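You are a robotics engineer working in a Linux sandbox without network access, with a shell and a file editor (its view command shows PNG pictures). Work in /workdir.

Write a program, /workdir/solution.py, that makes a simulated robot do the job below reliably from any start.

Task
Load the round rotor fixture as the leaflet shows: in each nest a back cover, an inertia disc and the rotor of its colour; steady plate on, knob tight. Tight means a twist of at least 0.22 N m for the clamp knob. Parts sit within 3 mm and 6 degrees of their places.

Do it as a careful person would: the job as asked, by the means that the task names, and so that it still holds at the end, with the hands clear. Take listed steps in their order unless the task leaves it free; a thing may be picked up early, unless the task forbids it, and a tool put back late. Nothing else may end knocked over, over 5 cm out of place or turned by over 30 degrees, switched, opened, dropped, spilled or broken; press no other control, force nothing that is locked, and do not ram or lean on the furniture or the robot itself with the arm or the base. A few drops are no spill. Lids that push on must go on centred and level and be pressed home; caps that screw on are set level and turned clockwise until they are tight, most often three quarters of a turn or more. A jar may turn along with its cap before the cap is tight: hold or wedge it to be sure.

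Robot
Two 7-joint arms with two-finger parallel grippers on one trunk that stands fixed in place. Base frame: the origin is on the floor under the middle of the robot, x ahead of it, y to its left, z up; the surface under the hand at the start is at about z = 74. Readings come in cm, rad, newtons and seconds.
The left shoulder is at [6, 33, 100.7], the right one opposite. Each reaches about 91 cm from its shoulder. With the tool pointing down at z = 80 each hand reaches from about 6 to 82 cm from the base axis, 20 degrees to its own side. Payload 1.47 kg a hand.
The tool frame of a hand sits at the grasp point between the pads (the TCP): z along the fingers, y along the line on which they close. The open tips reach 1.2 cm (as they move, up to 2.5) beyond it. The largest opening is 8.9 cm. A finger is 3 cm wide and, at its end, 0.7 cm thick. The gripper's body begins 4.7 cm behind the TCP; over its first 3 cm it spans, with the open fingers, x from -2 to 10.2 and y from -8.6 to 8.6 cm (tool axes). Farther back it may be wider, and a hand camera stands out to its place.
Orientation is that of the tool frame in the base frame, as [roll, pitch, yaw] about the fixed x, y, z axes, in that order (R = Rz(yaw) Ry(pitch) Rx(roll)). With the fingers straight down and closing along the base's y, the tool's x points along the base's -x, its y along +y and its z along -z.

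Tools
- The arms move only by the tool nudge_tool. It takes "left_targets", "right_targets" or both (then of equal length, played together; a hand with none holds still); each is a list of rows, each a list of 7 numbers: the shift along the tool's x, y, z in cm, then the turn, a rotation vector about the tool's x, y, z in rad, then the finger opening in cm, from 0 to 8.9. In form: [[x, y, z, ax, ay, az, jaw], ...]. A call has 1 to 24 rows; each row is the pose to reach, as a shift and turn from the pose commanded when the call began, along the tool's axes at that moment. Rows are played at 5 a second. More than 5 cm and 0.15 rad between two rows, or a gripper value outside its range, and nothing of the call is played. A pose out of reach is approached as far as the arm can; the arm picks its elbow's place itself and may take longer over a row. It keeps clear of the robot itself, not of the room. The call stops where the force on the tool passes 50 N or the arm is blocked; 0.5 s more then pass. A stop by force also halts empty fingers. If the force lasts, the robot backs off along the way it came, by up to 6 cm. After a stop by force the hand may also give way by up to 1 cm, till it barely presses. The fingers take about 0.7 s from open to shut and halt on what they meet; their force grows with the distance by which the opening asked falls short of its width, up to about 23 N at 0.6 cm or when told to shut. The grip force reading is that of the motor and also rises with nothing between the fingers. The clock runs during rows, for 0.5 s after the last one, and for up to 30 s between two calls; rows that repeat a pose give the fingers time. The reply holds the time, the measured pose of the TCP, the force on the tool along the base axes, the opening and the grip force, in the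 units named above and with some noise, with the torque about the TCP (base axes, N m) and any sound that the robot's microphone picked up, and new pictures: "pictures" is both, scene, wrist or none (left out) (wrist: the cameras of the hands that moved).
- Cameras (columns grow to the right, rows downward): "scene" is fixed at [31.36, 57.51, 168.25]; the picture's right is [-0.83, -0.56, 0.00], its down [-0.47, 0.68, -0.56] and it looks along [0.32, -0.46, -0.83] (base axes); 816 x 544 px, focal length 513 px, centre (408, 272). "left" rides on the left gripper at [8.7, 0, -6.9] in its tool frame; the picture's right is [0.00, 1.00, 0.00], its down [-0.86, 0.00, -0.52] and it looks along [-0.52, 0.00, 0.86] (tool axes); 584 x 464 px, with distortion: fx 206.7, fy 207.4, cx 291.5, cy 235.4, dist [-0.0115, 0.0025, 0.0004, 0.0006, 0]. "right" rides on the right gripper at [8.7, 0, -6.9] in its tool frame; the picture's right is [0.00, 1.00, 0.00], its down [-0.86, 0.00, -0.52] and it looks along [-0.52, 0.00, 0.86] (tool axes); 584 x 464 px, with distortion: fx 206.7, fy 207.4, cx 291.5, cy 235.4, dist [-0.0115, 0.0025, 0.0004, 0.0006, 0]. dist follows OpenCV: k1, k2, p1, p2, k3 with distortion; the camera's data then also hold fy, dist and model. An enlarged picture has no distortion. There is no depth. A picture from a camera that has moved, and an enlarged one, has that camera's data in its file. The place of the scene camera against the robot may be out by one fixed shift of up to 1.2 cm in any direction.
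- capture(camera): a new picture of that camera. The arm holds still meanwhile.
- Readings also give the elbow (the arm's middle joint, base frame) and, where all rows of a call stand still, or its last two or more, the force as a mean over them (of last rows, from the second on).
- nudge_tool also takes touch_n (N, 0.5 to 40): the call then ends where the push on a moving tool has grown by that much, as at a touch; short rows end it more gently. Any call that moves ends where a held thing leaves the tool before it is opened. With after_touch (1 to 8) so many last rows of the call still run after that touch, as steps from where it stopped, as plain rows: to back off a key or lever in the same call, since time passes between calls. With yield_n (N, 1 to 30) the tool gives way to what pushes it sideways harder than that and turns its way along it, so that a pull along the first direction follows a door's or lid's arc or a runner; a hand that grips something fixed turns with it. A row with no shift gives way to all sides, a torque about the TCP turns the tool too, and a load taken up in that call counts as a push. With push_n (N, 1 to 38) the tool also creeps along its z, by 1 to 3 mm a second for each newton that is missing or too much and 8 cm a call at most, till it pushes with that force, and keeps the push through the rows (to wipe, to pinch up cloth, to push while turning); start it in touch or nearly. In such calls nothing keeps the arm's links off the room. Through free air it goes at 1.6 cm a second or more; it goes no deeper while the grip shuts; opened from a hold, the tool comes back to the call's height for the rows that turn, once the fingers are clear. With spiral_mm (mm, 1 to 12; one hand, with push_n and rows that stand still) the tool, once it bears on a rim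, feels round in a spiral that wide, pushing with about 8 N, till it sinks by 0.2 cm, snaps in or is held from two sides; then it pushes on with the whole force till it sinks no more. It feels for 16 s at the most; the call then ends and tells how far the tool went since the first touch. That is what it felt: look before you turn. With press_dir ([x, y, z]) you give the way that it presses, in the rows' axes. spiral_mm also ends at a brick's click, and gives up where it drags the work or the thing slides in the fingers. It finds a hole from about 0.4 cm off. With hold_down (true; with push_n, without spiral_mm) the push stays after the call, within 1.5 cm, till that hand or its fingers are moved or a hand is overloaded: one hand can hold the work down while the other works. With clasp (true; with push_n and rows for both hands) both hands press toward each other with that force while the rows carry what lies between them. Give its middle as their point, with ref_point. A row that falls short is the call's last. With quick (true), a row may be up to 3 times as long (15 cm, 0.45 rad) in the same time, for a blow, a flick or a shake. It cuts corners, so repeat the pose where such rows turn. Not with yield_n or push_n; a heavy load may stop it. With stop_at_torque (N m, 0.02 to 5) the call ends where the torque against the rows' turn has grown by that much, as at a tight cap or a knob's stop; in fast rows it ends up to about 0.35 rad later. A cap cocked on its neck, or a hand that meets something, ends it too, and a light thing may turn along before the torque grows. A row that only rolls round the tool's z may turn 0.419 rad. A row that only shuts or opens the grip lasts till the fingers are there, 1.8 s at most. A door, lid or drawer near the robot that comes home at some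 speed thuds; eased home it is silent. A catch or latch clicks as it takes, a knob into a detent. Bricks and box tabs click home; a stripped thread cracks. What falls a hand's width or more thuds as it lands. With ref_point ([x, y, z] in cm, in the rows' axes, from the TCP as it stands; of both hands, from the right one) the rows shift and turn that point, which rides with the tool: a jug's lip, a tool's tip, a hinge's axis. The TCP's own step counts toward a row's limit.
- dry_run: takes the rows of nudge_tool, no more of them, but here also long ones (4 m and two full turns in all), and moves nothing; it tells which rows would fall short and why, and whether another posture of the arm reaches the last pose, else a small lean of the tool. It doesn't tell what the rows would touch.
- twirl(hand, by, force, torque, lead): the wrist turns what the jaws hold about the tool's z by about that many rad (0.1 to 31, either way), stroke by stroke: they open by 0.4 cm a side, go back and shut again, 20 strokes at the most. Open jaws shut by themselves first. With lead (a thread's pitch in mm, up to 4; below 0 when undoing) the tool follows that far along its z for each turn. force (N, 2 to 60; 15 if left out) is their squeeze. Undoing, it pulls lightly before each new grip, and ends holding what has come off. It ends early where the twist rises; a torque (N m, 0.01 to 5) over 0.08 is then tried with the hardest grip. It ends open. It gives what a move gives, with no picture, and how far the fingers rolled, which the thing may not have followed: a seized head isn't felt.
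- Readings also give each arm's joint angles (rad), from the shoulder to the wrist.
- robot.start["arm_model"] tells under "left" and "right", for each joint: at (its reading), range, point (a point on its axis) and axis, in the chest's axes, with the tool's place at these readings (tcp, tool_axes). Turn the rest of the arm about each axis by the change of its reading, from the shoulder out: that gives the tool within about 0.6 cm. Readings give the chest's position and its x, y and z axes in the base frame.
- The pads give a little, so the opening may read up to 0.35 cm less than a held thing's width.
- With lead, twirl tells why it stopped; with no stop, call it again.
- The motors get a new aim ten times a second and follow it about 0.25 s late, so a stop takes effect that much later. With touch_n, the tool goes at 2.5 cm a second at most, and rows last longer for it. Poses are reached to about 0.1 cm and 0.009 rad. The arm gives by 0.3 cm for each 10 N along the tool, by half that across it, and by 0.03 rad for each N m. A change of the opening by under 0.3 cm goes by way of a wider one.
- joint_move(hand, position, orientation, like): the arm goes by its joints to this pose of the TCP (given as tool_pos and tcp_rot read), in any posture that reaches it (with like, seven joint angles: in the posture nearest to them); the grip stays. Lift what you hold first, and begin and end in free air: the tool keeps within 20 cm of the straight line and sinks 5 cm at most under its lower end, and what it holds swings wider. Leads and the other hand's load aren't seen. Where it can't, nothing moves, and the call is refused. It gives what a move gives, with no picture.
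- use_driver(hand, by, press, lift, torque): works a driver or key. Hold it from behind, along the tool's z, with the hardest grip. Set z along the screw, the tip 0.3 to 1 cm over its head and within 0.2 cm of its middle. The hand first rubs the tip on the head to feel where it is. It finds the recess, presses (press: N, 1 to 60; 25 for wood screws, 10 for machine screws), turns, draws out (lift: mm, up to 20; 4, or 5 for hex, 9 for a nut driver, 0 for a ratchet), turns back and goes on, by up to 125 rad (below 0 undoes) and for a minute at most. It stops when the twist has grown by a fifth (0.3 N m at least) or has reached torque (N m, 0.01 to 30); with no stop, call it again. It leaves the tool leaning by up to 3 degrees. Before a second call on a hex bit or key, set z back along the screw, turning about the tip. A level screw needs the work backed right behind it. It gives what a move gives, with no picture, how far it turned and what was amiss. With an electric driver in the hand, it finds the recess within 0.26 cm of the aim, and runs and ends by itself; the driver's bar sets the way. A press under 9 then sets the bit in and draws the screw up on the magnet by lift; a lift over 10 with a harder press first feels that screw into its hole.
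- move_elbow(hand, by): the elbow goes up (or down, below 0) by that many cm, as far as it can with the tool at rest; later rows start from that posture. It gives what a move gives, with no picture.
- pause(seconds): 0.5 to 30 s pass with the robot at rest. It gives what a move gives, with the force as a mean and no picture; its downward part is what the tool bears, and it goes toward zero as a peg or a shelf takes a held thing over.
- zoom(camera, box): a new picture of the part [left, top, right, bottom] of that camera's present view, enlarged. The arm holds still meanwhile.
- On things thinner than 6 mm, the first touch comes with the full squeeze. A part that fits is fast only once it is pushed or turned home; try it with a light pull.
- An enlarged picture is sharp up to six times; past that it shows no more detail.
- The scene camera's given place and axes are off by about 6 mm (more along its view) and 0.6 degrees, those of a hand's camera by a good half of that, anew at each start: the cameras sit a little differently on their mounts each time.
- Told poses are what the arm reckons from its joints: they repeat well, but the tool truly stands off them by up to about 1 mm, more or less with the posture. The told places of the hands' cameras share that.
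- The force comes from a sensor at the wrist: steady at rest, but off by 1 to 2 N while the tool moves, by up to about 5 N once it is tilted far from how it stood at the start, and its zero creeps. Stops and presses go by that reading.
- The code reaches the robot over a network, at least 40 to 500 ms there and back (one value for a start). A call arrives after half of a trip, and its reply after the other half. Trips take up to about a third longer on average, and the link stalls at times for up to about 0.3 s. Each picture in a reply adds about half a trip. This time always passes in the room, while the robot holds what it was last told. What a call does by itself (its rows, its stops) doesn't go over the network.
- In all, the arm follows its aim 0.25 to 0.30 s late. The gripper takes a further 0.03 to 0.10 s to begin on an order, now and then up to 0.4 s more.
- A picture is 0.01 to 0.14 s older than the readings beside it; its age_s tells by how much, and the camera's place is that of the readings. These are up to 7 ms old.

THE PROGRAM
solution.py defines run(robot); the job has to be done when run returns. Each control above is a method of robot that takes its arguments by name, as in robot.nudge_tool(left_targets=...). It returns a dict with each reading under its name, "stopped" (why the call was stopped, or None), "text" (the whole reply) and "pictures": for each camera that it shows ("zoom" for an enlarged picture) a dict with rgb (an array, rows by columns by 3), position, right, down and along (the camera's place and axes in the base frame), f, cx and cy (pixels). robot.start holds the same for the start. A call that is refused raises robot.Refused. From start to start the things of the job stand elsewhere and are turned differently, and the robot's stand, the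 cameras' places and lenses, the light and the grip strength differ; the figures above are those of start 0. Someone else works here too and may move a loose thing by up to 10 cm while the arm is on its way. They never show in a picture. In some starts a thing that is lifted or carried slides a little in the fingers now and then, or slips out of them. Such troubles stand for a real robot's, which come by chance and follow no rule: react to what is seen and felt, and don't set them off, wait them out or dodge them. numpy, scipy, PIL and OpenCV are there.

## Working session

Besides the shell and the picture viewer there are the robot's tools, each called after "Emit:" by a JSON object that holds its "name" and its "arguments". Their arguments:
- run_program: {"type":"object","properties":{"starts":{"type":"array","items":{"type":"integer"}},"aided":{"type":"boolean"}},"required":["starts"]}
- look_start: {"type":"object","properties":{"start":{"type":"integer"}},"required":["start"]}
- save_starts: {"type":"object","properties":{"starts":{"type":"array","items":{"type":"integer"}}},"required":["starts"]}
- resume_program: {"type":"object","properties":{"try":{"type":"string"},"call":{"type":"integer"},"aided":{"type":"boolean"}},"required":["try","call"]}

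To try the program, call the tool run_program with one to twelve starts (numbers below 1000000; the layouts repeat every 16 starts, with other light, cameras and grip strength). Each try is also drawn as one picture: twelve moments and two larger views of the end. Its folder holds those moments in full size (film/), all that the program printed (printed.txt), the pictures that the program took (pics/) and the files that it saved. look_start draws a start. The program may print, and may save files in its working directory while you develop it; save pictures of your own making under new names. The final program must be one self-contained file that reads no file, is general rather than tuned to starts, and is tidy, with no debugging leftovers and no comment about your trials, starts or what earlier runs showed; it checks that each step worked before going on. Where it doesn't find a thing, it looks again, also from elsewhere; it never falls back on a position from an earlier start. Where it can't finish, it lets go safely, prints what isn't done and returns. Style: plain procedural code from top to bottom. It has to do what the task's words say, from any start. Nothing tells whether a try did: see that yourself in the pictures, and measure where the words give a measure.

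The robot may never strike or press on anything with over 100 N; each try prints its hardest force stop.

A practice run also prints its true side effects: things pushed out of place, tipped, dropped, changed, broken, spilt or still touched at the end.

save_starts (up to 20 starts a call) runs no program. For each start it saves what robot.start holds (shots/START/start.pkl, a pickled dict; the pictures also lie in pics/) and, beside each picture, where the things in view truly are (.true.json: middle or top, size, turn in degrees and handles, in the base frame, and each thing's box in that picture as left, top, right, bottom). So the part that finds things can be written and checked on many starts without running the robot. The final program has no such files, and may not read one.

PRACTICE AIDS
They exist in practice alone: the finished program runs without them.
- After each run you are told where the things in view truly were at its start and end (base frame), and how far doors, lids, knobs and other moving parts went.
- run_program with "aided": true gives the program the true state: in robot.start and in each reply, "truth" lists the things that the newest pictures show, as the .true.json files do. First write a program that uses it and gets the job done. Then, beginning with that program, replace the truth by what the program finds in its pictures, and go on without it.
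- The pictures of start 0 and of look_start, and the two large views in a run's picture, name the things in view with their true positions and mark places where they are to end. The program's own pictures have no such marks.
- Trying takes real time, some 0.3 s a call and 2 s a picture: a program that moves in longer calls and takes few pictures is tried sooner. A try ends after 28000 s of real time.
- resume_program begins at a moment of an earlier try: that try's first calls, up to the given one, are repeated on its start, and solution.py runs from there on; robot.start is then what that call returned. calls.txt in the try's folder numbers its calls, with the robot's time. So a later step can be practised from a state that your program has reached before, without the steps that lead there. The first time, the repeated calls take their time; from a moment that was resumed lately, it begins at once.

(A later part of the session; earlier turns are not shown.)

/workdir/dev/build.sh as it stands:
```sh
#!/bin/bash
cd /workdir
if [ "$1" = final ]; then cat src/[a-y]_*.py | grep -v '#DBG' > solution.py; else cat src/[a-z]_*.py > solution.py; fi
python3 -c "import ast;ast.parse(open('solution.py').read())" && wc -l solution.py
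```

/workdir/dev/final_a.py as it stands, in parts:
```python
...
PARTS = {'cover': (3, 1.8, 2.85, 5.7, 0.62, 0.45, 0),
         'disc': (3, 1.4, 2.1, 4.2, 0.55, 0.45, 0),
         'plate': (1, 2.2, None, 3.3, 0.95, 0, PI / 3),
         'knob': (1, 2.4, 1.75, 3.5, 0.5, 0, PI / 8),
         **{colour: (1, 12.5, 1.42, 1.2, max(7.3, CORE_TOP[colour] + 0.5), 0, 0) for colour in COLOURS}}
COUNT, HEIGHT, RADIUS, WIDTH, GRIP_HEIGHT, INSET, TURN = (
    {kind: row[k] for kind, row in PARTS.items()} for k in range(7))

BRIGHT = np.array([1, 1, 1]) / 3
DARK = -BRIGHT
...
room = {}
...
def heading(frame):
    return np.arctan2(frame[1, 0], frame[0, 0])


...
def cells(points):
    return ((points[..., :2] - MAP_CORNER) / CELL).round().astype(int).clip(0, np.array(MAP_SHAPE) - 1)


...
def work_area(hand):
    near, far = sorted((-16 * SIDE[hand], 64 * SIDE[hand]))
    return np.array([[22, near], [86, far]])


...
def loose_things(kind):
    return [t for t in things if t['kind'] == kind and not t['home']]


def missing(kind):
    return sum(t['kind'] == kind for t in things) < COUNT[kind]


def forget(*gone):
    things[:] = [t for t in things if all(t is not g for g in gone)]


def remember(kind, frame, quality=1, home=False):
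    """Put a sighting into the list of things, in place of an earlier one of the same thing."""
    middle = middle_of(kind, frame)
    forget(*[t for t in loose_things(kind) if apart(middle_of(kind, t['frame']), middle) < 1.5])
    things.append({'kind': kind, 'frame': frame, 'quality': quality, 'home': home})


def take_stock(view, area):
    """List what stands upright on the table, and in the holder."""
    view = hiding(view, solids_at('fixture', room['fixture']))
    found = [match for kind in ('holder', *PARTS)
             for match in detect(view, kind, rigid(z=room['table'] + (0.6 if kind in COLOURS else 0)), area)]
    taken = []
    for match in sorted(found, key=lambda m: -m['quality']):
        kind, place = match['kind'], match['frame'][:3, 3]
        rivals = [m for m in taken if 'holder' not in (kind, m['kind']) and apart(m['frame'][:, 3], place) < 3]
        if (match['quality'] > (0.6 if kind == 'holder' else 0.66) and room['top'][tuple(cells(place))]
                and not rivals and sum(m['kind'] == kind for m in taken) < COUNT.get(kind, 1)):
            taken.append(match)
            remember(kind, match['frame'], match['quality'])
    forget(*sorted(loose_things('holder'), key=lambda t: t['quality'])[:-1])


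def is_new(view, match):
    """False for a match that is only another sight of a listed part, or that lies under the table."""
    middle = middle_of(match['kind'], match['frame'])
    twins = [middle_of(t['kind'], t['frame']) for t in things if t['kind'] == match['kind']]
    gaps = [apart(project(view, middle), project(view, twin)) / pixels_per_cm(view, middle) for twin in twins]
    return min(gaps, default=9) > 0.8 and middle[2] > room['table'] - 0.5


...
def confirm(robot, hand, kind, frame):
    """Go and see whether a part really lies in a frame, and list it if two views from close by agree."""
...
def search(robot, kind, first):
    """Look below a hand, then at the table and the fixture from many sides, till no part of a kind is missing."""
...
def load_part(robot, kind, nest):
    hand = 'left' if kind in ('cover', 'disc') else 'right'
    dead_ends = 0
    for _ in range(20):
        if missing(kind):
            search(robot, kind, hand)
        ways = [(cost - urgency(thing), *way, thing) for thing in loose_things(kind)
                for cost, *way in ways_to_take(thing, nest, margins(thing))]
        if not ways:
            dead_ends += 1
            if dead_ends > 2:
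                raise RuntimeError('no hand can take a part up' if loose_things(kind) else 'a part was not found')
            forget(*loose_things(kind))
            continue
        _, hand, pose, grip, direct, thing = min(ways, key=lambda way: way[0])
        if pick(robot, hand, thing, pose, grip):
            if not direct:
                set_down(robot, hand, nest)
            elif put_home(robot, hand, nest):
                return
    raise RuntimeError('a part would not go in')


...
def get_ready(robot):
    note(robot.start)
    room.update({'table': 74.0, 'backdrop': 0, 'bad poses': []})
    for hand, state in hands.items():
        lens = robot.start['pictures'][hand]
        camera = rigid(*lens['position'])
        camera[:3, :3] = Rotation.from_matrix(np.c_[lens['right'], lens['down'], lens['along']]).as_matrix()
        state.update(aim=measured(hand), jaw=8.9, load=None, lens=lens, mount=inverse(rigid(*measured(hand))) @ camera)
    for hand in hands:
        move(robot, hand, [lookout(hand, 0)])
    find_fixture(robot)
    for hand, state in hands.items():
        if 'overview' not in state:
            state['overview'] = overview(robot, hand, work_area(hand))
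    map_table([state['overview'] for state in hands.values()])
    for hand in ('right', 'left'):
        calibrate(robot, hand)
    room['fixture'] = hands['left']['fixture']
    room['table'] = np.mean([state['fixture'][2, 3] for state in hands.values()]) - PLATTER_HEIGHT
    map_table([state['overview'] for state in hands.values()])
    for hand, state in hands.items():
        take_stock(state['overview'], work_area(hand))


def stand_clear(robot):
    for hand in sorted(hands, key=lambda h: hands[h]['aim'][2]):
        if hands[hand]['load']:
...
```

```bash
cd /workdir && python3 - <<'E'
import glob
def rep(a,b):
    fs=[f for f in glob.glob('/workdir/src/*.py') if a in open(f).read()]
    assert len(fs)==1,(a,fs)
    s=open(fs[0]).read(); assert s.count(a)==1; open(fs[0],'w').write(s.replace(a,b))
rep('''        if (match['quality'] > (0.6 if kind == 'holder' else 0.66) and room['top'][tuple(cells(place))]
                and not rivals and sum(m['kind'] == kind for m in taken) < COUNT.get(kind, 1)):
            taken.append(match)
            remember(kind, match['frame'], match['quality'])
            say('  seen', kind, place, '%.0f' % np.degrees(heading(match['frame'])), 'q %.2f' % match['quality'])  #DBG
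    forget(*sorted(loose_things('holder'), key=lambda t: t['quality'])[:-1])
''','''        enough = sum(m['kind'] == kind for m in taken) >= COUNT.get(kind, 1)
        if rivals or enough or not room['top'][tuple(cells(place))]:
            continue
        taken.append(match)
        say('  seen', kind, place, '%.0f' % np.degrees(heading(match['frame'])), 'q %.2f' % match['quality'])  #DBG
        if match['quality'] > (0.6 if kind == 'holder' else 0.66):
            remember(kind, match['frame'], match['quality'])
        else:
            doubts.append(match)
    forget(*sorted(loose_things('holder'), key=lambda t: t['quality'])[:-1])
    return doubts
''')
rep('''        take_stock(view, area)
        fresh =''','''        for match in take_stock(view, area):
            if match['kind'] == kind and missing(kind) and is_new(view, match):
                confirm(robot, hand, kind, match['frame'])
        fresh =''')
rep('''    hand = 'left' if kind in ('cover', 'disc') else 'right'
    dead_ends''','''    hand = USUAL_HAND[kind]
    dead_ends''')
rep('''        take_stock(state['overview'], work_area(hand))
''','''        take_stock(state['overview'], work_area(hand))
    for kind in PARTS:
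        if missing(kind):
            search(robot, kind, USUAL_HAND[kind])
''')
rep('''    {kind: row[k] for kind, row in PARTS.items()} for k in range(7))
''','''    {kind: row[k] for kind, row in PARTS.items()} for k in range(7))
USUAL_HAND = {kind: 'left' if kind in ('cover', 'disc') else 'right' for kind in PARTS}
''')
E
dev/build.sh final && diff solution.py dev/final_a.py; cp solution.py dev/final_b.py; dev/build.sh; cat dev/events.py | head -40
```

```text
1525 solution.py
36d35
< USUAL_HAND = {kind: 'left' if kind in ('cover', 'disc') else 'right' for kind in PARTS}
929c928
<     """List what stands upright on the table, and in the holder. Gives the sightings too doubtful to be listed."""
---
>     """List what stands upright on the table, and in the holder."""
933c932
<     taken, doubts = [], []
---
>     taken = []
937,941c936,938
<         enough = sum(m['kind'] == kind for m in taken) >= COUNT.get(kind, 1)
<         if rivals or enough or not room['top'][tuple(cells(place))]:
<             continue
<         taken.append(match)
<         if match['quality'] > (0.6 if kind == 'holder' else 0.66):
---
>         if (match['quality'] > (0.6 if kind == 'holder' else 0.66) and room['top'][tuple(cells(place))]
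>                 and not rivals and sum(m['kind'] == kind for m in taken) < COUNT.get(kind, 1)):
>             taken.append(match)
943,944d939
<         else:
<             doubts.append(match)
946d940
<     return doubts
1022,1024c1016
<         for match in take_stock(view, area):
<             if match['kind'] == kind and missing(kind) and is_new(view, match):
<                 confirm(robot, hand, kind, match['frame'])
---
>         take_stock(view, area)
1450c1442
<     hand = USUAL_HAND[kind]
---
>     hand = 'left' if kind in ('cover', 'disc') else 'right'
1496,1498d1487
<     for kind in PARTS:
<         if missing(kind):
<             search(robot, kind, USUAL_HAND[kind])
1605 solution.py
import sys,glob,re
for f in sorted(sum([glob.glob(f'/workdir/runs/{r}*/trace.txt') for r in sys.argv[1:]],[]),key=lambda f:(f.split('/')[3][:3],int(f.split('start')[1].split('/')[0]))):
    T=open(f).read().split('\n'); print('==',f.split('/')[3],'carries',sum('gripped' in l for l in T),'end',T[-2].split()[0])
    last=None
    for l in T:
        if 'gripped' in l: last=l.split()
        t=l.split()[0] if l else ''
        m=re.search(r'held (\w+) q ([\d.]+) at \[(.*?)\] off \[(.*?)\] \[(.*?)\]',l)
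        if m:
            off=list(map(float,m[4].split())); rot=list(map(float,m[5].split()))
            if (max(map(abs,off))>.22 or max(map(abs,rot[:2]))>.03 or float(m[2])<.6): print('   slide',l[:170])
        elif 'STOP' in l: print('   ',last and last[2],last and int(t)-int(last[0]),'s after grip:',l.replace('; the commanded pose is now the measured one','')[:230])
        elif any(k in l for k in ('NOT FOUND','NO ROUTE','astray','Error','press','NOTE')): print('   ',l[:170])
```

Emit:
{"name": "run_program", "arguments": {"starts": [123,114,117], "aided": true}}

```text
start 123: the program ran to its end; ended at 844 s after 371 calls; force stops 0; side effects: none; picture: runs/040_start123/film.png
truly, at the start (base frame, cm): small back cover middle [72.6, 22.5, 74.9], turned 7.0 degrees; small inertia disc middle [60.1, 21.1, 74.7], turned 178.0 degrees; red banded short rotor middle [61.1, -30.9, 80.8], turned -100.0 degrees; small back cover middle [50.5, 23.1, 74.9], turned -122.0 degrees; small inertia disc middle [64.9, 29.0, 74.7], turned -88.0 degrees; yellow banded short rotor middle [63.2, -19.1, 80.8], turned -100.0 degrees; small back cover middle [56.4, 38.2, 74.9], turned -78.0 degrees; small inertia disc middle [65.3, 40.2, 74.7], turned -44.0 degrees; blue banded short rotor middle [62.1, -25.0, 80.8], turned -100.0 degrees; steady plate middle [64.4, -45.1, 75.1], turned -158.0 degrees; clamp knob middle [50.5, -18.3, 75.2], turned 7.0 degrees
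truly, at the end (base frame, cm): small back cover middle [55.3, -5.2, 77.5], turned -120.0 degrees; small inertia disc middle [55.3, -5.3, 78.6], turned 108.0 degrees; red banded short rotor middle [55.2, 6.2, 83.2], turned -55.0 degrees; small back cover middle [55.2, 6.3, 77.5], turned 30.0 degrees; small inertia disc middle [55.2, 6.2, 78.6], turned 12.0 degrees; yellow banded short rotor middle [65.2, 0.5, 83.2], turned -100.0 degrees; small back cover middle [65.2, 0.5, 77.5], turned -90.0 degrees; small inertia disc middle [65.2, 0.5, 78.6], turned -84.0 degrees; blue banded short rotor middle [55.3, -5.3, 83.2], turned -73.0 degrees; steady plate middle [60.2, 0.6, 87.9], turned -90.0 degrees; clamp knob middle [58.5, 0.5, 90.2], turned -23.0 degrees
The fixture is loaded and the knob is tight.
47 views; 11 plans; 0 presses; 0 stops; 0 not found

start 114: the program ran to its end; ended at 808 s after 361 calls; force stops 0; side effects: none; picture: runs/040_start114/film.png
truly, at the start (base frame, cm): small back cover middle [57.2, 15.0, 74.9], turned -78.0 degrees; small inertia disc middle [77.1, 7.1, 74.7], turned 101.0 degrees; red banded short rotor middle [69.8, -36.0, 80.8], turned -99.0 degrees; small back cover middle [62.2, 27.2, 74.9], turned 72.0 degrees; small inertia disc middle [68.5, 13.5, 74.7], turned -82.0 degrees; yellow banded short rotor middle [71.6, -24.2, 80.8], turned -99.0 degrees; small back cover middle [60.9, 41.7, 74.9], turned -160.0 degrees; small inertia disc middle [71.9, 31.3, 74.7], turned 147.0 degrees; blue banded short rotor middle [70.7, -30.1, 80.8], turned -99.0 degrees; steady plate middle [50.9, -26.7, 75.1], turned -168.0 degrees; clamp knob middle [42.0, -39.5, 75.2], turned 14.0 degrees
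truly, at the end (base frame, cm): small back cover middle [70.1, -4.5, 77.5], turned -90.0 degrees; small inertia disc middle [60.2, -10.2, 78.6], turned 85.0 degrees; red banded short rotor middle [60.2, 1.2, 83.2], turned -52.0 degrees; small back cover middle [60.2, -10.2, 77.5], turned -120.0 degrees; small inertia disc middle [60.3, 1.2, 78.6], turned 28.0 degrees; yellow banded short rotor middle [70.1, -4.5, 83.2], turned -111.0 degrees; small back cover middle [60.2, 1.2, 77.5], turned -60.0 degrees; small inertia disc middle [70.1, -4.5, 78.6], turned 141.0 degrees; blue banded short rotor middle [60.2, -10.2, 83.2], turned -70.0 degrees; steady plate middle [65.1, -4.5, 87.9], turned -89.0 degrees; clamp knob middle [63.5, -4.5, 90.2], turned 27.0 degrees
The fixture is loaded and the knob is tight.
53 views; 14 plans; 2 presses; 2 stops; 0 not found

start 117: the program ran to its end; ended at 815 s after 297 calls; force stops 0; side effects: none; picture: runs/040_start117/film.png
truly, at the start (base frame, cm): small back cover middle [51.6, 20.1, 74.9], turned -84.0 degrees; small inertia disc middle [66.9, 19.2, 74.7], turned -170.0 degrees; red banded short rotor middle [68.9, -28.4, 80.8], turned -74.0 degrees; small back cover middle [52.1, 32.0, 74.9], turned -68.0 degrees; small inertia disc middle [72.9, 27.7, 74.7], turned -121.0 degrees; yellow banded short rotor middle [65.7, -16.8, 80.8], turned -74.0 degrees; small back cover middle [54.1, 45.3, 74.9], turned -9.0 degrees; small inertia disc middle [37.0, 35.4, 74.7], turned 134.0 degrees; blue banded short rotor middle [67.3, -22.6, 80.8], turned -74.0 degrees; steady plate middle [47.5, -28.9, 75.1], turned 29.0 degrees; clamp knob middle [55.6, -48.2, 75.2], turned 38.0 degrees
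truly, at the end (base frame, cm): small back cover middle [55.3, -5.2, 77.5], turned 150.0 degrees; small inertia disc middle [55.3, -5.3, 78.6], turned 108.0 degrees; red banded short rotor middle [55.2, 6.2, 83.2], turned 36.0 degrees; small back cover middle [55.2, 6.2, 77.5], turned 30.0 degrees; small inertia disc middle [65.2, 0.6, 78.6], turned -86.0 degrees; yellow banded short rotor middle [65.2, 0.6, 83.2], turned -18.0 degrees; small back cover middle [65.2, 0.6, 77.5], turned 0.0 degrees; small inertia disc middle [55.2, 6.2, 78.6], turned -146.0 degrees; blue banded short rotor middle [55.3, -5.3, 83.2], turned -50.0 degrees; steady plate middle [57.7, 2.0, 87.9], turned 29.0 degrees; clamp knob middle [58.5, 0.5, 90.2], turned 73.0 degrees
The fixture is loaded and the knob is tight.
47 views; 11 plans; 0 presses; 0 stops; 0 not found
```

```bash
cd /workdir && cp dev/final_a.py solution.py; python3 dev/events.py 040; for s in 123 114 117; do echo == $s; sed -n '1,/=== plan/p' runs/040_start$s/trace.txt | grep -v "move\|route\|travel" | tail -22 | cut -c1-150; done; echo; sed -n '/=== plan knob/,$p' runs/040_start123/trace.txt | cut -c1-220 | tail -32
```

```text
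== 040_start114 carries 14 end 808
    209 press stopped in row 3 (right hand): it sank and bears again, or is held fro [2.0, 0.9, 1.1]
    cover 7 s after grip: 264 STOP left stopped in row 22 (left hand): the held thing left the tool [51.975 -6.345 84.356  3.141 -0.002 -1.741] [-7.935  4.265  0.024 -0.003  0.002  0.355] [0.5, 0.4, -0.4] [0.319, 0.344, 0.452, 2.014, -0.197, 0.827, -0.503]
    disc 2 s after grip: 344 STOP left stopped in row 3 (left hand): the held thing left the tool [72.216 31.296 80.553  3.142 -0.179  0.01 ] [ 0.004  0.024  0.007  0.001  0.    -0.003] [0.1, -0.1, 0.0] [-0.284, 0.756, 0.396, 1.541, -0.405, 0.74, 0.274]
    612 press stopped in row 3 (right hand): it sank and bears again, or is held fro [-0.2, -0.1, 0.2]
    796 NOTE twists [0, 0.25, 0.27, 0.09, 0.29, 0.21, 0.28, 0.24, 0.28, 0.31, 0.33] grip 27.7 knob yaw [28.0]
== 040_start117 carries 11 end 815
    800 NOTE twists [0, 0.29, 0.3, 0.29, 0.32, 0.38] grip 27.6 knob yaw [73.0]
== 040_start123 carries 11 end 844
   slide 419   #36 held red q 0.96 at [55.1   6.09 83.62] off [-0.09  0.   -0.23] [-0.003 -0.001  0.   ] ERR [-0.02 -0.01  0.17]
    726 NOTE twists [0, 0.27, 0.27, 0.25, 0.26, 0.2, 0.22, 0.17, 0.18, 0.17, 0.22, 0.26, 0.22, 0.2, 0.18, 0.21] grip 23.4 knob yaw [-17.0]
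    763 NOTE twists [0, 0.22, 0.2, 0.21, 0.18, 0.18, 0.21, 0.24, 0.24, 0.31, 0.23, 0.2, 0.15, 0.17, 0.16, 0.2] grip 22.7 knob yaw [-20.0]
    796 NOTE twists [0, 0.24, 0.27, 0.26, 0.2, 0.19, 0.15, 0.1, 0.17, 0.19, 0.18, 0.2, 0.19, 0.17, 0.22, 0.24] grip 22.8 knob yaw [-21.0]
    831 NOTE twists [0, 0.22, 0.23, 0.21, 0.15, 0.15, 0.18, 0.2, 0.21, 0.21, 0.2, 0.24, 0.24, 0.25, 0.28, 0.23] grip 23.2 knob yaw [-23.0]
== 123
81   seen knob [ 50.443 -18.248  73.963] 7 q 1.00
81   seen holder [ 62.112 -25.066  73.966] 80 q 0.85
81   seen plate [ 63.734 -43.562  73.963] 52 q 0.85
81   seen yellow [ 63.218 -19.11   74.561] 0 q 0.79
81   seen blue [ 62.136 -25.016  74.562] 3 q 0.74
81   seen red [ 61.05  -30.941  74.562] -6 q 0.64
112 go left [ 34.     44.    106.      3.142   0.      0.   ] via [ 57.  -0. 106.] [ 46.  22. 106.] [ 34.  44. 106.]
119 parked left [ 34.01   44.    105.96    3.143  -0.002  -0.002] [-0.059, -0.632, -0.227, 2.32, -0.136, 1.442, -0.227] None
119 go right [ 31.403 -39.138  98.432   3.142  -0.3    -1.073] via [ 34. -44. 106.] [ 33. -42. 106.] [ 31. -39. 106.]
134 go right [ 49.    -32.    118.      3.142   0.     -1.571] via [ 31. -39. 118.] [ 40. -36. 118.] [ 49. -32. 118.]
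138   seen knob [ 50.381 -18.266  73.963] 7 q 1.00
138   seen holder [ 62.041 -25.081  73.966] 80 q 0.90
138   seen plate [ 63.653 -43.572  73.961] 52 q 0.86
138   seen yellow [ 63.149 -19.135  74.561] 0 q 0.82
138   seen blue [ 62.08  -25.04   74.562] 3 q 0.73
138   seen red [ 60.993 -30.971  74.562] 4 q 0.62
138 go right [ 57.453 -29.625  93.938   3.142  -0.2    -0.363] via [ 49. -32. 118.] [ 53. -31. 118.] [ 57. -30. 118.]
160   #12 pick red q 0.94 at [ 61.01 -30.95  74.56] off [0.02 0.02 0.  ] [-0.  0.  0.] ERR [-0.09 -0.04  0.01]
160 go right [ 59.752 -34.548  93.938   3.142  -0.2     1.237] via [ 57. -30.  94.] [ 59. -32.  94.] [ 60. -35.  94.]
166   #13 pick red q 0.89 at [ 61.04 -31.01  74.57] off [ 0.04 -0.05  0.  ] [ 0. -0.  0.] ERR [-0.06 -0.11  0.02]
166 checkpoint 69
166 === plan cover 0 left [56.827 38.338 76.782  3.142  0.     0.203] direct True cost 0.2 theta 0.00
== 114
79   seen knob [ 42.103 -39.538  74.122] 14 q 0.91
79   seen blue [ 70.811 -30.153  74.719] 1 q 0.85
79   seen holder [ 70.834 -30.143  74.121] 81 q 0.83
79   seen disc [68.668 13.325 74.12 ] 10 q 0.83
79   seen yellow [ 71.766 -24.222  74.719] -4 q 0.82
79   seen red [ 69.876 -36.072  74.719] -1 q 0.80
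79   seen cover [57.39  14.799 74.12 ] 12 q 0.68
110 go left [54.781 -4.928 98.742  3.142 -0.3    0.097] via [60. -4. 99.] [58. -5. 99.] [55. -5. 99.]
116   seen disc [77.09   7.153 74.12 ] -0 q 0.99
130 go left [ 49.     32.    118.      3.142   0.      1.571] via [ 55.  -5. 118.] [ 52.  14. 118.] [ 49.  32. 118.]
135   seen cover [60.832 41.737 74.119] 20 q 0.87
135   seen cover [62.153 27.206 74.12 ] -18 q 0.74
135   seen cover [57.198 15.034 74.121] 12 q 0.67
135   seen disc [77.152  7.148 74.12 ] -12 q 0.59
135   seen disc [68.51  13.527 74.12 ] -10 q 0.57
135   seen disc [71.862 31.3   74.12 ] -0 q 0.57
135 go left [68.078 29.814 85.17   3.142 -0.2    0.374] via [ 49.  32. 118.] [ 59.  31. 118.] [ 68.  30. 117.]
156   #12 pick disc q 0.91 at [71.83 31.3  74.12] off [-0.03 -0.01 -0.  ] [-0.  0. -0.] ERR [-0.07 -0.    0.12]
156 go left [70.486 35.126 85.17   3.142 -0.2   -1.226] via [68. 30. 85.] [69. 32. 85.] [70. 35. 85.]
161   #13 pick disc q 0.94 at [71.86 31.32 74.12] off [-0.    0.02  0.  ] [-0. -0.  0.] ERR [-0.04  0.02  0.12]
161 checkpoint 68
161 === plan cover 0 right [57.638 15.132 76.941  3.142 -0.     0.218] direct True cost 5.1 theta 0.00
== 117
100   seen knob [ 55.521 -48.233  74.072] -7 q 0.95
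100   seen yellow [ 65.725 -16.897  74.67 ] 3 q 0.83
100   seen plate [ 48.332 -30.333  74.075] -1 q 0.81
100   seen holder [ 67.283 -22.566  74.071] -74 q 0.79
100   seen blue [ 67.294 -22.687  74.671] -8 q 0.74
100   seen red [ 68.917 -28.45   74.67 ] -5 q 0.73
132 go left [51.97  -0.715 98.681  3.142 -0.3    0.129] via [57. -0. 99.] [55. -0. 99.] [52. -1. 99.]
139   seen holder [ 65.431 -15.685  74.075] -74 q 0.66
139   #10 hunt disc q 0.62 at [47.83 -0.78 73.87] off [-0.  0. -0.] [ 0. -0.  0.] ERR [-18.4  -19.98  -1.03]
156 go left [ 49.     32.    118.      3.142   0.      1.571] via [ 52.  -1. 118.] [ 50.  16. 118.] [ 49.  32. 118.]
162   seen cover [54.058 45.357 74.07 ] -9 q 0.94
162   seen disc [36.943 35.387 74.071] -5 q 0.88
162   seen cover [52.05  32.037 74.072] 22 q 0.80
162   seen cover [51.637 20.154 74.072] 6 q 0.80
162   seen disc [72.894 27.762 74.071] 10 q 0.76
162   seen disc [66.869 19.306 74.071] -5 q 0.66
162 go left [62.869 18.584 85.121  3.142 -0.2    0.179] via [ 49.  32. 118.] [ 56.  25. 118.] [ 63.  19. 118.]
187   #12 pick disc q 0.89 at [66.87 19.19 74.07] off [ 0.01 -0.11 -0.  ] [-0.  0.  0.] ERR [-0.03 -0.01  0.07]
187 go left [66.264 23.326 85.121  3.142 -0.2   -1.421] via [63. 19. 85.] [65. 21. 85.] [66. 23. 85.]
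193   #13 pick disc q 0.90 at [66.87 19.24 74.07] off [ 0.   -0.07 -0.  ] [ 0.  0. -0.] ERR [-0.03  0.04  0.07]
193 checkpoint 68
193 === plan cover 0 left [54.502 45.284 76.89   3.142  0.    -0.162] direct True cost -0.1 theta 0.00

507 === plan knob 0 right [ 50.381 -18.266  76.953   3.142   0.      0.506] direct True cost -0.9 theta 0.00
509 go right [ 50.381 -18.266  82.353   3.142   0.      0.506] via [59.  1. 94.] [54. -9. 94.] [ 50. -18.  94.]
513   #44 pick knob q 0.98 at [ 50.44 -18.26  74.01] off [ 0.05 -0.    0.05] [ 0.    -0.    -0.002] ERR [-0.06  0.04  0.01]
518 gripped knob right gap 3.48 err [-0.016  0.024 -0.063] [-0.1, 0.1, 0.0]
520 go right [58.503  0.487 95.21   3.143 -0.002  0.391] via [ 50. -18.  80.] [ 52. -12.  80.] [ 52. -12.  95.] [59.  0. 95.]
526   #45 held knob q 1.00 at [58.46  0.49 92.3 ] off [0.05 0.05 0.05] [-0.001  0.001  0.001] ERR [-0.04 -0.01  0.1 ]
526   #45 base knob q 0.21 at [58.48  0.49 76.69] off [-0.    0.01  0.  ] [ 0. -0.  0.] 
526 line up knob [-0.052 -0.042 -0.051  0.    -0.001 -0.001]
532 lower knob 0 [0.019 0.054 0.751] [-0.1, 0.2, 0.5] 3.48
572 twirl  ['fingers rolled: 10.001', 'strokes: 5'] [58.51   0.5   92.47   3.149 -0.012 -0.183]
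615 twirl  ['fingers rolled: 10.001', 'strokes: 5'] [58.5    0.5   92.27   3.15   0.    -0.775]
658 twirl  ['fingers rolled: 10.001', 'strokes: 5'] [58.53   0.52  92.26   3.135 -0.002 -1.362]
707 twirl the twist at the wrist rose to the torque asked for ['fingers rolled: 7.994', 'strokes: 5', 'stopped: the twist at the wrist rose to the torque asked for'] [58.49   0.47  92.31   3.143 -0.001  0.978]
726 NOTE twists [0, 0.27, 0.27, 0.25, 0.26, 0.2, 0.22, 0.17, 0.18, 0.17, 0.22, 0.26, 0.22, 0.2, 0.18, 0.21] grip 23.4 knob yaw [-17.0]
744 twirl the twist at the wrist rose to the torque asked for ['fingers rolled: 0.838', 'strokes: 2', 'stopped: the twist at the wrist rose to the torque asked for'] [58.54  0.54 92.52  3.14  0.    0.59]
763 NOTE twists [0, 0.22, 0.2, 0.21, 0.18, 0.18, 0.21, 0.24, 0.24, 0.31, 0.23, 0.2, 0.15, 0.17, 0.16, 0.2] grip 22.7 knob yaw [-20.0]
778 twirl the twist at the wrist rose to the torque asked for ['fingers rolled: 0.017', 'strokes: 2', 'stopped: the twist at the wrist rose to the torque asked for'] [58.47   0.53  92.51   3.142  0.    -0.173]
796 NOTE twists [0, 0.24, 0.27, 0.26, 0.2, 0.19, 0.15, 0.1, 0.17, 0.19, 0.18, 0.2, 0.19, 0.17, 0.22, 0.24] grip 22.8 knob yaw [-21.0]
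813 twirl the twist at the wrist rose to the torque asked for ['fingers rolled: 0.506', 'strokes: 2', 'stopped: the twist at the wrist rose to the torque asked for'] [58.49   0.52  92.44   3.143 -0.004 -1.337]
831 NOTE twists [0, 0.22, 0.23, 0.21, 0.15, 0.15, 0.18, 0.2, 0.21, 0.21, 0.2, 0.24, 0.24, 0.25, 0.28, 0.23] grip 23.2 knob yaw [-23.0]
835   #46 placed knob q 0.80 at [58.51  0.47 89.08] off [ 0.03 -0.02 -0.01] [0.    0.    0.381] ERR [ 0.01 -0.03  0.08]
835 go right [ 34.    -44.    106.      3.142   0.      0.   ] via [ 59.   1. 106.] [ 46. -22. 106.] [ 34. -44. 106.]
842 parked right [ 34.04  -44.01  106.03    3.142   0.     -0.   ] [-0.073, -0.628, -0.216, 2.316, -0.129, 1.443, -0.234] None
842 go left [ 34.     44.    106.      3.142   0.      0.   ] via [ 34.  44. 106.] [ 34.  44. 106.] [ 34.  44. 106.]
844 parked left [ 34.05   44.    105.99    3.143   0.004  -0.002] [-0.066, -0.627, -0.22, 2.314, -0.133, 1.447, -0.232] None
```

```bash
cd /workdir && dev/build.sh final && cmp solution.py dev/final_b.py && awk 'length($0)>120' solution.py | wc -l && grep -c "DBG\|say(\|checkpoint\|truth" solution.py; rm -rf dev/src_040 && cp -r src dev/src_040
```

```text
1525 solution.py
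0
0
```

Emit:
{"name": "run_program", "arguments": {"starts": [200,201,202,203,204,205,206,207,208,209,210,211], "aided": false}}

```text
start 200: the program ran to its end; ended at 707 s after 306 calls; force stops 0; side effects: none; picture: runs/041_start200/film.png
truly, at the start (base frame, cm): small back cover middle [51.7, 13.6, 74.9], turned -92.0 degrees; small inertia disc middle [45.7, -10.9, 74.7], turned 175.0 degrees; red banded short rotor middle [76.0, -35.3, 80.8], turned -70.0 degrees; small back cover middle [66.3, 13.8, 74.9], turned -130.0 degrees; small inertia disc middle [74.4, 25.2, 74.7], turned -119.0 degrees; yellow banded short rotor middle [71.9, -24.0, 80.8], turned -70.0 degrees; small back cover middle [59.4, 32.2, 74.9], turned -100.0 degrees; small inertia disc middle [77.3, 34.1, 74.7], turned 170.0 degrees; blue banded short rotor middle [74.0, -29.7, 80.8], turned -70.0 degrees; steady plate middle [44.9, -25.9, 75.1], turned 68.0 degrees; clamp knob middle [59.8, -20.6, 75.2], turned -92.0 degrees; terminal holder middle [62.0, 81.0, 74.7], turned -90.0 degrees; blue wound tooth middle [57.6, 93.1, 77.5], turned 180.0 degrees; red wound tooth middle [64.0, 93.1, 77.5], turned 180.0 degrees; yellow wound tooth middle [57.6, 97.5, 77.5], turned 180.0 degrees
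truly, at the end (base frame, cm): small back cover middle [70.2, -4.5, 77.5], turned -180.0 degrees; small inertia disc middle [70.2, -4.5, 78.6], turned 114.0 degrees; red banded short rotor middle [60.3, 1.1, 83.2], turned -45.0 degrees; small back cover middle [60.2, -10.2, 77.5], turned 150.0 degrees; small inertia disc middle [60.3, 1.1, 78.6], turned -25.0 degrees; yellow banded short rotor middle [70.1, -4.5, 83.2], turned -34.0 degrees; small back cover middle [60.3, 1.2, 77.5], turned 30.0 degrees; small inertia disc middle [60.2, -10.1, 78.6], turned 17.0 degrees; blue banded short rotor middle [60.2, -10.2, 83.2], turned -44.0 degrees; steady plate middle [62.7, -5.9, 87.9], turned 150.0 degrees; clamp knob middle [63.5, -4.5, 90.2], turned -17.0 degrees
The fixture is loaded and the knob is tight.

start 201: the program ran to its end; ended at 2382 s after 870 calls; force stops 0; side effects: none; picture: runs/041_start201/film.png
truly, at the start (base frame, cm): small back cover middle [67.6, 15.5, 74.9], turned -60.0 degrees; small inertia disc middle [69.1, 25.9, 74.7], turned -122.0 degrees; red banded short rotor middle [64.5, -33.4, 80.8], turned -80.0 degrees; small back cover middle [46.4, 22.0, 74.9], turned -81.0 degrees; small inertia disc middle [56.9, 12.2, 74.7], turned 106.0 degrees; yellow banded short rotor middle [62.3, -21.6, 80.8], turned -80.0 degrees; small back cover middle [59.2, 35.4, 74.9], turned 175.0 degrees; small inertia disc middle [34.3, 22.7, 74.7], turned -148.0 degrees; blue banded short rotor middle [63.4, -27.5, 80.8], turned -80.0 degrees; steady plate middle [42.4, -27.1, 75.1], turned 165.0 degrees; clamp knob middle [60.3, -42.4, 75.2], turned 20.0 degrees
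truly, at the end (base frame, cm): small back cover middle [55.2, -10.3, 77.5], turned -120.0 degrees; small inertia disc middle [65.1, -4.5, 78.6], turned -30.0 degrees; red banded short rotor middle [55.3, 1.2, 83.2], turned 9.0 degrees; small back cover middle [55.2, 1.2, 77.5], turned 30.0 degrees; small inertia disc middle [55.3, 1.2, 78.6], turned -154.0 degrees; yellow banded short rotor middle [65.1, -4.5, 83.2], turned -20.0 degrees; small back cover middle [65.2, -4.5, 77.5], turned 180.0 degrees; small inertia disc middle [55.2, -10.3, 78.6], turned 146.0 degrees; blue banded short rotor middle [55.2, -10.3, 83.2], turned -49.0 degrees; steady plate middle [54.2, -19.4, 75.1], turned 116.0 degrees; clamp knob middle [60.3, -42.4, 75.2], turned 20.0 degrees
Stopped: a part was not found. Not done: steady plate, clamp knob.

start 202: the program ran to its end; ended at 709 s after 298 calls; force stops 0; side effects: none; picture: runs/041_start202/film.png
truly, at the start (base frame, cm): small back cover middle [72.2, 31.1, 74.9], turned -103.0 degrees; small inertia disc middle [73.4, 20.1, 74.7], turned 107.0 degrees; red banded short rotor middle [60.0, -25.7, 80.8], turned -110.0 degrees; small back cover middle [51.8, 29.7, 74.9], turned -116.0 degrees; small inertia disc middle [60.6, 28.7, 74.7], turned -57.0 degrees; yellow banded short rotor middle [64.0, -14.4, 80.8], turned -110.0 degrees; small back cover middle [56.1, 50.6, 74.9], turned -150.0 degrees; small inertia disc middle [44.9, 51.5, 74.7], turned 15.0 degrees; blue banded short rotor middle [62.0, -20.0, 80.8], turned -110.0 degrees; steady plate middle [46.6, -7.8, 75.1], turned -3.0 degrees; clamp knob middle [46.5, -22.2, 75.2], turned -127.0 degrees
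truly, at the end (base frame, cm): small back cover middle [55.2, 16.3, 77.5], turned 30.0 degrees; small inertia disc middle [55.3, 16.3, 78.6], turned -154.0 degrees; red banded short rotor middle [55.3, 16.3, 83.2], turned -49.0 degrees; small back cover middle [55.2, 4.8, 77.5], turned 150.0 degrees; small inertia disc middle [55.3, 4.8, 78.6], turned -136.0 degrees; yellow banded short rotor middle [65.2, 10.6, 83.2], turned -111.0 degrees; small back cover middle [65.2, 10.6, 77.5], turned -180.0 degrees; small inertia disc middle [65.2, 10.6, 78.6], turned -28.0 degrees; blue banded short rotor middle [55.3, 4.8, 83.2], turned -79.0 degrees; steady plate middle [57.7, 12.0, 87.9], turned 30.0 degrees; clamp knob middle [58.5, 10.5, 90.2], turned -152.0 degrees
The fixture is loaded and the knob is tight.

start 203: the program ran to its end; ended at 656 s after 273 calls; force stops 0; side effects: none; picture: runs/041_start203/film.png
truly, at the start (base frame, cm): small back cover middle [72.6, 22.5, 74.9], turned 7.0 degrees; small inertia disc middle [60.1, 21.1, 74.7], turned 178.0 degrees; red banded short rotor middle [61.1, -30.9, 80.8], turned -100.0 degrees; small back cover middle [50.5, 23.1, 74.9], turned -122.0 degrees; small inertia disc middle [64.9, 29.0, 74.7], turned -88.0 degrees; yellow banded short rotor middle [63.2, -19.1, 80.8], turned -100.0 degrees; small back cover middle [56.4, 38.2, 74.9], turned -78.0 degrees; small inertia disc middle [65.3, 40.2, 74.7], turned -44.0 degrees; blue banded short rotor middle [62.1, -25.0, 80.8], turned -100.0 degrees; steady plate middle [64.4, -45.1, 75.1], turned -158.0 degrees; clamp knob middle [50.5, -18.3, 75.2], turned 7.0 degrees
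truly, at the end (base frame, cm): small back cover middle [55.2, 6.2, 77.5], turned 120.0 degrees; small inertia disc middle [55.3, -5.3, 78.6], turned 94.0 degrees; red banded short rotor middle [55.2, 6.2, 83.2], turned -56.0 degrees; small back cover middle [55.2, -5.3, 77.5], turned 150.0 degrees; small inertia disc middle [55.2, 6.3, 78.6], turned 8.0 degrees; yellow banded short rotor middle [65.2, 0.5, 83.2], turned -104.0 degrees; small back cover middle [65.1, 0.5, 77.5], turned -91.0 degrees; small inertia disc middle [65.2, 0.5, 78.6], turned -24.0 degrees; blue banded short rotor middle [55.3, -5.3, 83.2], turned -73.0 degrees; steady plate middle [60.2, 0.5, 87.9], turned -90.0 degrees; clamp knob middle [58.5, 0.5, 90.2], turned -17.0 degrees
The fixture is loaded and the knob is tight.

start 204: the program ran to its end; ended at 673 s after 284 calls; force stops 0; side effects: none; picture: runs/041_start204/film.png
truly, at the start (base frame, cm): small back cover middle [41.8, 17.5, 74.9], turned -83.0 degrees; small inertia disc middle [74.2, 12.1, 74.7], turned -173.0 degrees; red banded short rotor middle [67.4, -27.0, 80.8], turned -114.0 degrees; small back cover middle [52.7, 23.5, 74.9], turned -108.0 degrees; small inertia disc middle [62.0, 24.6, 74.7], turned -48.0 degrees; yellow banded short rotor middle [72.4, -16.1, 80.8], turned -114.0 degrees; small back cover middle [50.6, 42.8, 74.9], turned -58.0 degrees; small inertia disc middle [64.2, 34.8, 74.7], turned 124.0 degrees; blue banded short rotor middle [69.9, -21.5, 80.8], turned -114.0 degrees; steady plate middle [47.3, -23.1, 75.1], turned 63.0 degrees; clamp knob middle [65.7, -36.6, 75.2], turned 8.0 degrees
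truly, at the end (base frame, cm): small back cover middle [55.2, -5.2, 77.5], turned 150.0 degrees; small inertia disc middle [55.3, -5.2, 78.6], turned -121.0 degrees; red banded short rotor middle [55.2, 6.2, 83.2], turned -59.0 degrees; small back cover middle [55.2, 6.2, 77.5], turned 30.0 degrees; small inertia disc middle [55.2, 6.2, 78.6], turned 56.0 degrees; yellow banded short rotor middle [65.2, 0.5, 83.2], turned -111.0 degrees; small back cover middle [65.2, 0.5, 77.5], turned -90.0 degrees; small inertia disc middle [65.2, 0.5, 78.6], turned 153.0 degrees; blue banded short rotor middle [55.3, -5.2, 83.2], turned -96.0 degrees; steady plate middle [57.7, -0.9, 87.9], turned 150.0 degrees; clamp knob middle [58.5, 0.5, 90.2], turned 28.0 degrees
The fixture is loaded and the knob is tight.

start 205: the program ran to its end; ended at 784 s after 292 calls; force stops 0; side effects: none; picture: runs/041_start205/film.png
truly, at the start (base frame, cm): small back cover middle [52.0, 25.5, 74.9], turned 116.0 degrees; small inertia disc middle [69.6, 29.6, 74.7], turned 63.0 degrees; red banded short rotor middle [63.1, -24.8, 80.8], turned -107.0 degrees; small back cover middle [58.5, 38.3, 74.9], turned -85.0 degrees; small inertia disc middle [45.3, 37.3, 74.7], turned 107.0 degrees; yellow banded short rotor middle [66.6, -13.3, 80.8], turned -107.0 degrees; small back cover middle [47.5, 48.7, 74.9], turned -24.0 degrees; small inertia disc middle [57.2, 48.1, 74.7], turned -103.0 degrees; blue banded short rotor middle [64.9, -19.1, 80.8], turned -107.0 degrees; steady plate middle [38.3, -15.4, 75.1], turned -46.0 degrees; clamp knob middle [53.0, -32.6, 75.2], turned 144.0 degrees
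truly, at the end (base frame, cm): small back cover middle [55.2, -0.3, 77.5], turned -30.0 degrees; small inertia disc middle [55.3, -0.3, 78.6], turned -17.0 degrees; red banded short rotor middle [55.1, 11.1, 83.2], turned -126.0 degrees; small back cover middle [55.2, 11.2, 77.5], turned 30.0 degrees; small inertia disc middle [55.1, 11.1, 78.6], turned -162.0 degrees; yellow banded short rotor middle [65.2, 5.4, 83.2], turned -115.0 degrees; small back cover middle [65.2, 5.4, 77.5], turned 0.0 degrees; small inertia disc middle [65.2, 5.4, 78.6], turned -155.0 degrees; blue banded short rotor middle [55.3, -0.3, 83.2], turned -93.0 degrees; steady plate middle [57.7, 7.0, 87.9], turned 30.0 degrees; clamp knob middle [58.5, 5.5, 90.2], turned 163.0 degrees
The fixture is loaded and the knob is tight.

start 206: the program ran to its end; ended at 972 s after 391 calls; force stops 0; side effects: none; picture: runs/041_start206/film.png
truly, at the start (base frame, cm): small back cover middle [44.2, 17.5, 74.9], turned -108.0 degrees; small inertia disc middle [75.9, -3.2, 74.7], turned -90.0 degrees; red banded short rotor middle [66.2, -34.6, 80.8], turned -70.0 degrees; small back cover middle [59.6, 21.9, 74.9], turned -135.0 degrees; small inertia disc middle [68.7, 20.4, 74.7], turned 95.0 degrees; yellow banded short rotor middle [62.1, -23.4, 80.8], turned -70.0 degrees; small back cover middle [65.4, 41.5, 74.9], turned 26.0 degrees; small inertia disc middle [61.3, 33.2, 74.7], turned 58.0 degrees; blue banded short rotor middle [64.1, -29.0, 80.8], turned -70.0 degrees; steady plate middle [34.8, -8.1, 75.1], turned 12.0 degrees; clamp knob middle [48.5, -49.5, 75.2], turned 33.0 degrees; short rotor holder middle [64.1, -29.0, 75.4], turned -70.0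 degrees
truly, at the end (base frame, cm): small back cover middle [55.3, -5.2, 77.5], turned 150.0 degrees; small inertia disc middle [55.2, -5.2, 78.6], turned 107.0 degrees; red banded short rotor middle [55.2, 6.2, 83.2], turned 21.0 degrees; small back cover middle [55.2, 6.2, 77.5], turned 30.0 degrees; small inertia disc middle [55.1, 6.2, 78.6], turned -161.0 degrees; yellow banded short rotor middle [65.2, 0.5, 83.2], turned -23.0 degrees; small back cover middle [65.2, 0.5, 77.5], turned 0.0 degrees; small inertia disc middle [65.2, 0.5, 78.6], turned 28.0 degrees; blue banded short rotor middle [55.2, -5.2, 83.2], turned -25.0 degrees; steady plate middle [57.7, 2.0, 87.9], turned 30.0 degrees; clamp knob middle [58.5, 0.5, 90.2], turned 71.0 degrees
The fixture is loaded and the knob is tight.

start 207: the program ran to its end; ended at 683 s after 269 calls; force stops 0; side effects: none; picture: runs/041_start207/film.png
truly, at the start (base frame, cm): small back cover middle [58.3, 20.0, 74.9], turned -76.0 degrees; small inertia disc middle [43.1, 16.0, 74.7], turned -151.0 degrees; red banded short rotor middle [71.0, -36.3, 80.8], turned -75.0 degrees; small back cover middle [70.9, 29.4, 74.9], turned -81.0 degrees; small inertia disc middle [76.0, 11.7, 74.7], turned -125.0 degrees; yellow banded short rotor middle [68.0, -24.7, 80.8], turned -75.0 degrees; small back cover middle [60.0, 39.3, 74.9], turned -157.0 degrees; small inertia disc middle [49.8, 32.6, 74.7], turned 136.0 degrees; blue banded short rotor middle [69.5, -30.5, 80.8], turned -75.0 degrees; steady plate middle [43.4, -25.4, 75.1], turned -96.0 degrees; clamp knob middle [54.9, -31.5, 75.2], turned -32.0 degrees
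truly, at the end (base frame, cm): small back cover middle [55.2, -10.2, 77.5], turned 150.0 degrees; small inertia disc middle [55.3, 1.2, 78.6], turned -30.0 degrees; red banded short rotor middle [55.3, 1.2, 83.2], turned 13.0 degrees; small back cover middle [55.3, 1.2, 77.5], turned 30.0 degrees; small inertia disc middle [55.3, -10.2, 78.6], turned -87.0 degrees; yellow banded short rotor middle [65.2, -4.4, 83.2], turned -18.0 degrees; small back cover middle [65.2, -4.4, 77.5], turned 180.0 degrees; small inertia disc middle [65.2, -4.4, 78.6], turned 107.0 degrees; blue banded short rotor middle [55.3, -10.3, 83.2], turned -53.0 degrees; steady plate middle [60.2, -4.5, 87.9], turned -90.0 degrees; clamp knob middle [58.5, -4.5, 90.2], turned -16.0 degrees
The fixture is loaded and the knob is tight.

start 208: the program ran to its end; ended at 749 s after 294 calls; force stops 0; side effects: none; picture: runs/041_start208/film.png
truly, at the start (base frame, cm): small back cover middle [66.7, 22.5, 74.9], turned -89.0 degrees; small inertia disc middle [73.4, -2.6, 74.7], turned -49.0 degrees; red banded short rotor middle [64.9, -34.3, 80.8], turned -92.0 degrees; small back cover middle [55.7, 33.1, 74.9], turned -116.0 degrees; small inertia disc middle [59.3, 18.4, 74.7], turned -73.0 degrees; yellow banded short rotor middle [65.3, -22.3, 80.8], turned -92.0 degrees; small back cover middle [60.7, 43.3, 74.9], turned -56.0 degrees; small inertia disc middle [33.9, 33.3, 74.7], turned 99.0 degrees; blue banded short rotor middle [65.1, -28.3, 80.8], turned -92.0 degrees; steady plate middle [50.9, -20.8, 75.1], turned 14.0 degrees; clamp knob middle [77.3, -27.2, 75.2], turned -112.0 degrees
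truly, at the end (base frame, cm): small back cover middle [55.3, -5.2, 77.5], turned 150.0 degrees; small inertia disc middle [55.3, -5.2, 78.6], turned -27.0 degrees; red banded short rotor middle [55.3, 6.2, 83.2], turned 13.0 degrees; small back cover middle [55.2, 6.2, 77.5], turned 30.0 degrees; small inertia disc middle [65.2, 0.5, 78.6], turned -31.0 degrees; yellow banded short rotor middle [65.1, 0.5, 83.2], turned -104.0 degrees; small back cover middle [65.2, 0.5, 77.5], turned -90.0 degrees; small inertia disc middle [55.3, 6.2, 78.6], turned -141.0 degrees; blue banded short rotor middle [55.3, -5.2, 83.2], turned -66.0 degrees; steady plate middle [57.7, 1.9, 87.9], turned 30.0 degrees; clamp knob middle [58.5, 0.5, 90.2], turned -153.0 degrees
The fixture is loaded and the knob is tight.

start 209: the program ran to its end; ended at 784 s after 296 calls; force stops 0; side effects: none; picture: runs/041_start209/film.png
truly, at the start (base frame, cm): small back cover middle [57.2, 14.2, 74.9], turned -102.0 degrees; small inertia disc middle [39.6, 3.9, 74.7], turned 141.0 degrees; red banded short rotor middle [65.7, -41.0, 80.8], turned -104.0 degrees; small back cover middle [42.4, 14.3, 74.9], turned -84.0 degrees; small inertia disc middle [67.9, 21.2, 74.7], turned -87.0 degrees; yellow banded short rotor middle [68.6, -29.4, 80.8], turned -104.0 degrees; small back cover middle [38.9, 39.5, 74.9], turned -162.0 degrees; small inertia disc middle [63.3, 38.2, 74.7], turned 128.0 degrees; blue banded short rotor middle [67.1, -35.2, 80.8], turned -104.0 degrees; steady plate middle [44.3, -38.5, 75.1], turned -119.0 degrees; clamp knob middle [43.4, -17.6, 75.2], turned -68.0 degrees
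truly, at the end (base frame, cm): small back cover middle [55.3, -10.2, 77.5], turned 150.0 degrees; small inertia disc middle [65.1, -4.5, 78.6], turned 118.0 degrees; red banded short rotor middle [55.3, 1.2, 83.2], turned -134.0 degrees; small back cover middle [55.3, 1.2, 77.5], turned -60.0 degrees; small inertia disc middle [55.3, -10.3, 78.6], turned -169.0 degrees; yellow banded short rotor middle [65.1, -4.5, 83.2], turned -106.0 degrees; small back cover middle [65.1, -4.5, 77.5], turned 180.0 degrees; small inertia disc middle [55.3, 1.2, 78.6], turned -148.0 degrees; blue banded short rotor middle [55.3, -10.2, 83.2], turned -75.0 degrees; steady plate middle [60.1, -4.5, 87.9], turned -90.0 degrees; clamp knob middle [58.5, -4.5, 90.2], turned -106.0 degrees
The fixture is loaded and the knob is tight.

start 210: the program ran to its end; ended at 696 s after 294 calls; force stops 0; side effects: none; picture: runs/041_start210/film.png
truly, at the start (base frame, cm): small back cover middle [57.2, 15.0, 74.9], turned -78.0 degrees; small inertia disc middle [77.1, 7.1, 74.7], turned 101.0 degrees; red banded short rotor middle [69.8, -36.0, 80.8], turned -99.0 degrees; small back cover middle [62.2, 27.2, 74.9], turned 72.0 degrees; small inertia disc middle [68.5, 13.5, 74.7], turned -82.0 degrees; yellow banded short rotor middle [71.6, -24.2, 80.8], turned -99.0 degrees; small back cover middle [60.9, 41.7, 74.9], turned -160.0 degrees; small inertia disc middle [71.9, 31.3, 74.7], turned 147.0 degrees; blue banded short rotor middle [70.7, -30.1, 80.8], turned -99.0 degrees; steady plate middle [50.9, -26.7, 75.1], turned -168.0 degrees; clamp knob middle [42.0, -39.5, 75.2], turned 14.0 degrees
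truly, at the end (base frame, cm): small back cover middle [70.2, -4.5, 77.5], turned -90.0 degrees; small inertia disc middle [60.2, -10.1, 78.6], turned 91.0 degrees; red banded short rotor middle [60.3, 1.2, 83.2], turned -68.0 degrees; small back cover middle [60.2, -10.2, 77.5], turned -30.0 degrees; small inertia disc middle [60.3, 1.2, 78.6], turned 24.0 degrees; yellow banded short rotor middle [70.2, -4.5, 83.2], turned -113.0 degrees; small back cover middle [60.3, 1.2, 77.5], turned -60.0 degrees; small inertia disc middle [70.2, -4.5, 78.6], turned 116.0 degrees; blue banded short rotor middle [60.2, -10.2, 83.2], turned -69.0 degrees; steady plate middle [65.2, -4.4, 87.9], turned -90.0 degrees; clamp knob middle [63.5, -4.5, 90.2], turned 26.0 degrees
The fixture is loaded and the knob is tight.

start 211: the program ran to its end; ended at 692 s after 282 calls; force stops 0; side effects: none; picture: runs/041_start211/film.png
truly, at the start (base frame, cm): small back cover middle [52.7, 20.4, 74.9], turned -72.0 degrees; small inertia disc middle [42.1, 5.7, 74.7], turned -45.0 degrees; red banded short rotor middle [70.1, -34.1, 80.8], turned -82.0 degrees; small back cover middle [43.2, 18.9, 74.9], turned -112.0 degrees; small inertia disc middle [63.5, 20.9, 74.7], turned -109.0 degrees; yellow banded short rotor middle [68.5, -22.2, 80.8], turned -82.0 degrees; small back cover middle [49.3, 32.2, 74.9], turned -88.0 degrees; small inertia disc middle [63.5, 39.3, 74.7], turned 121.0 degrees; blue banded short rotor middle [69.3, -28.1, 80.8], turned -82.0 degrees; steady plate middle [36.9, -12.8, 75.1], turned 145.0 degrees; clamp knob middle [48.5, -36.0, 75.2], turned 3.0 degrees
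truly, at the end (base frame, cm): small back cover middle [55.2, -5.3, 77.5], turned 150.0 degrees; small inertia disc middle [55.2, -5.3, 78.6], turned -105.0 degrees; red banded short rotor middle [55.3, 6.2, 83.2], turned 20.0 degrees; small back cover middle [55.3, 6.3, 77.5], turned 30.0 degrees; small inertia disc middle [55.3, 6.3, 78.6], turned -134.0 degrees; yellow banded short rotor middle [65.2, 0.5, 83.2], turned -102.0 degrees; small back cover middle [65.2, 0.5, 77.5], turned -90.0 degrees; small inertia disc middle [65.2, 0.5, 78.6], turned 83.0 degrees; blue banded short rotor middle [55.2, -5.3, 83.2], turned -55.0 degrees; steady plate middle [57.7, -0.9, 87.9], turned 150.0 degrees; clamp knob middle [58.5, 0.5, 90.2], turned 25.0 degrees
The fixture is loaded and the knob is tight.
```

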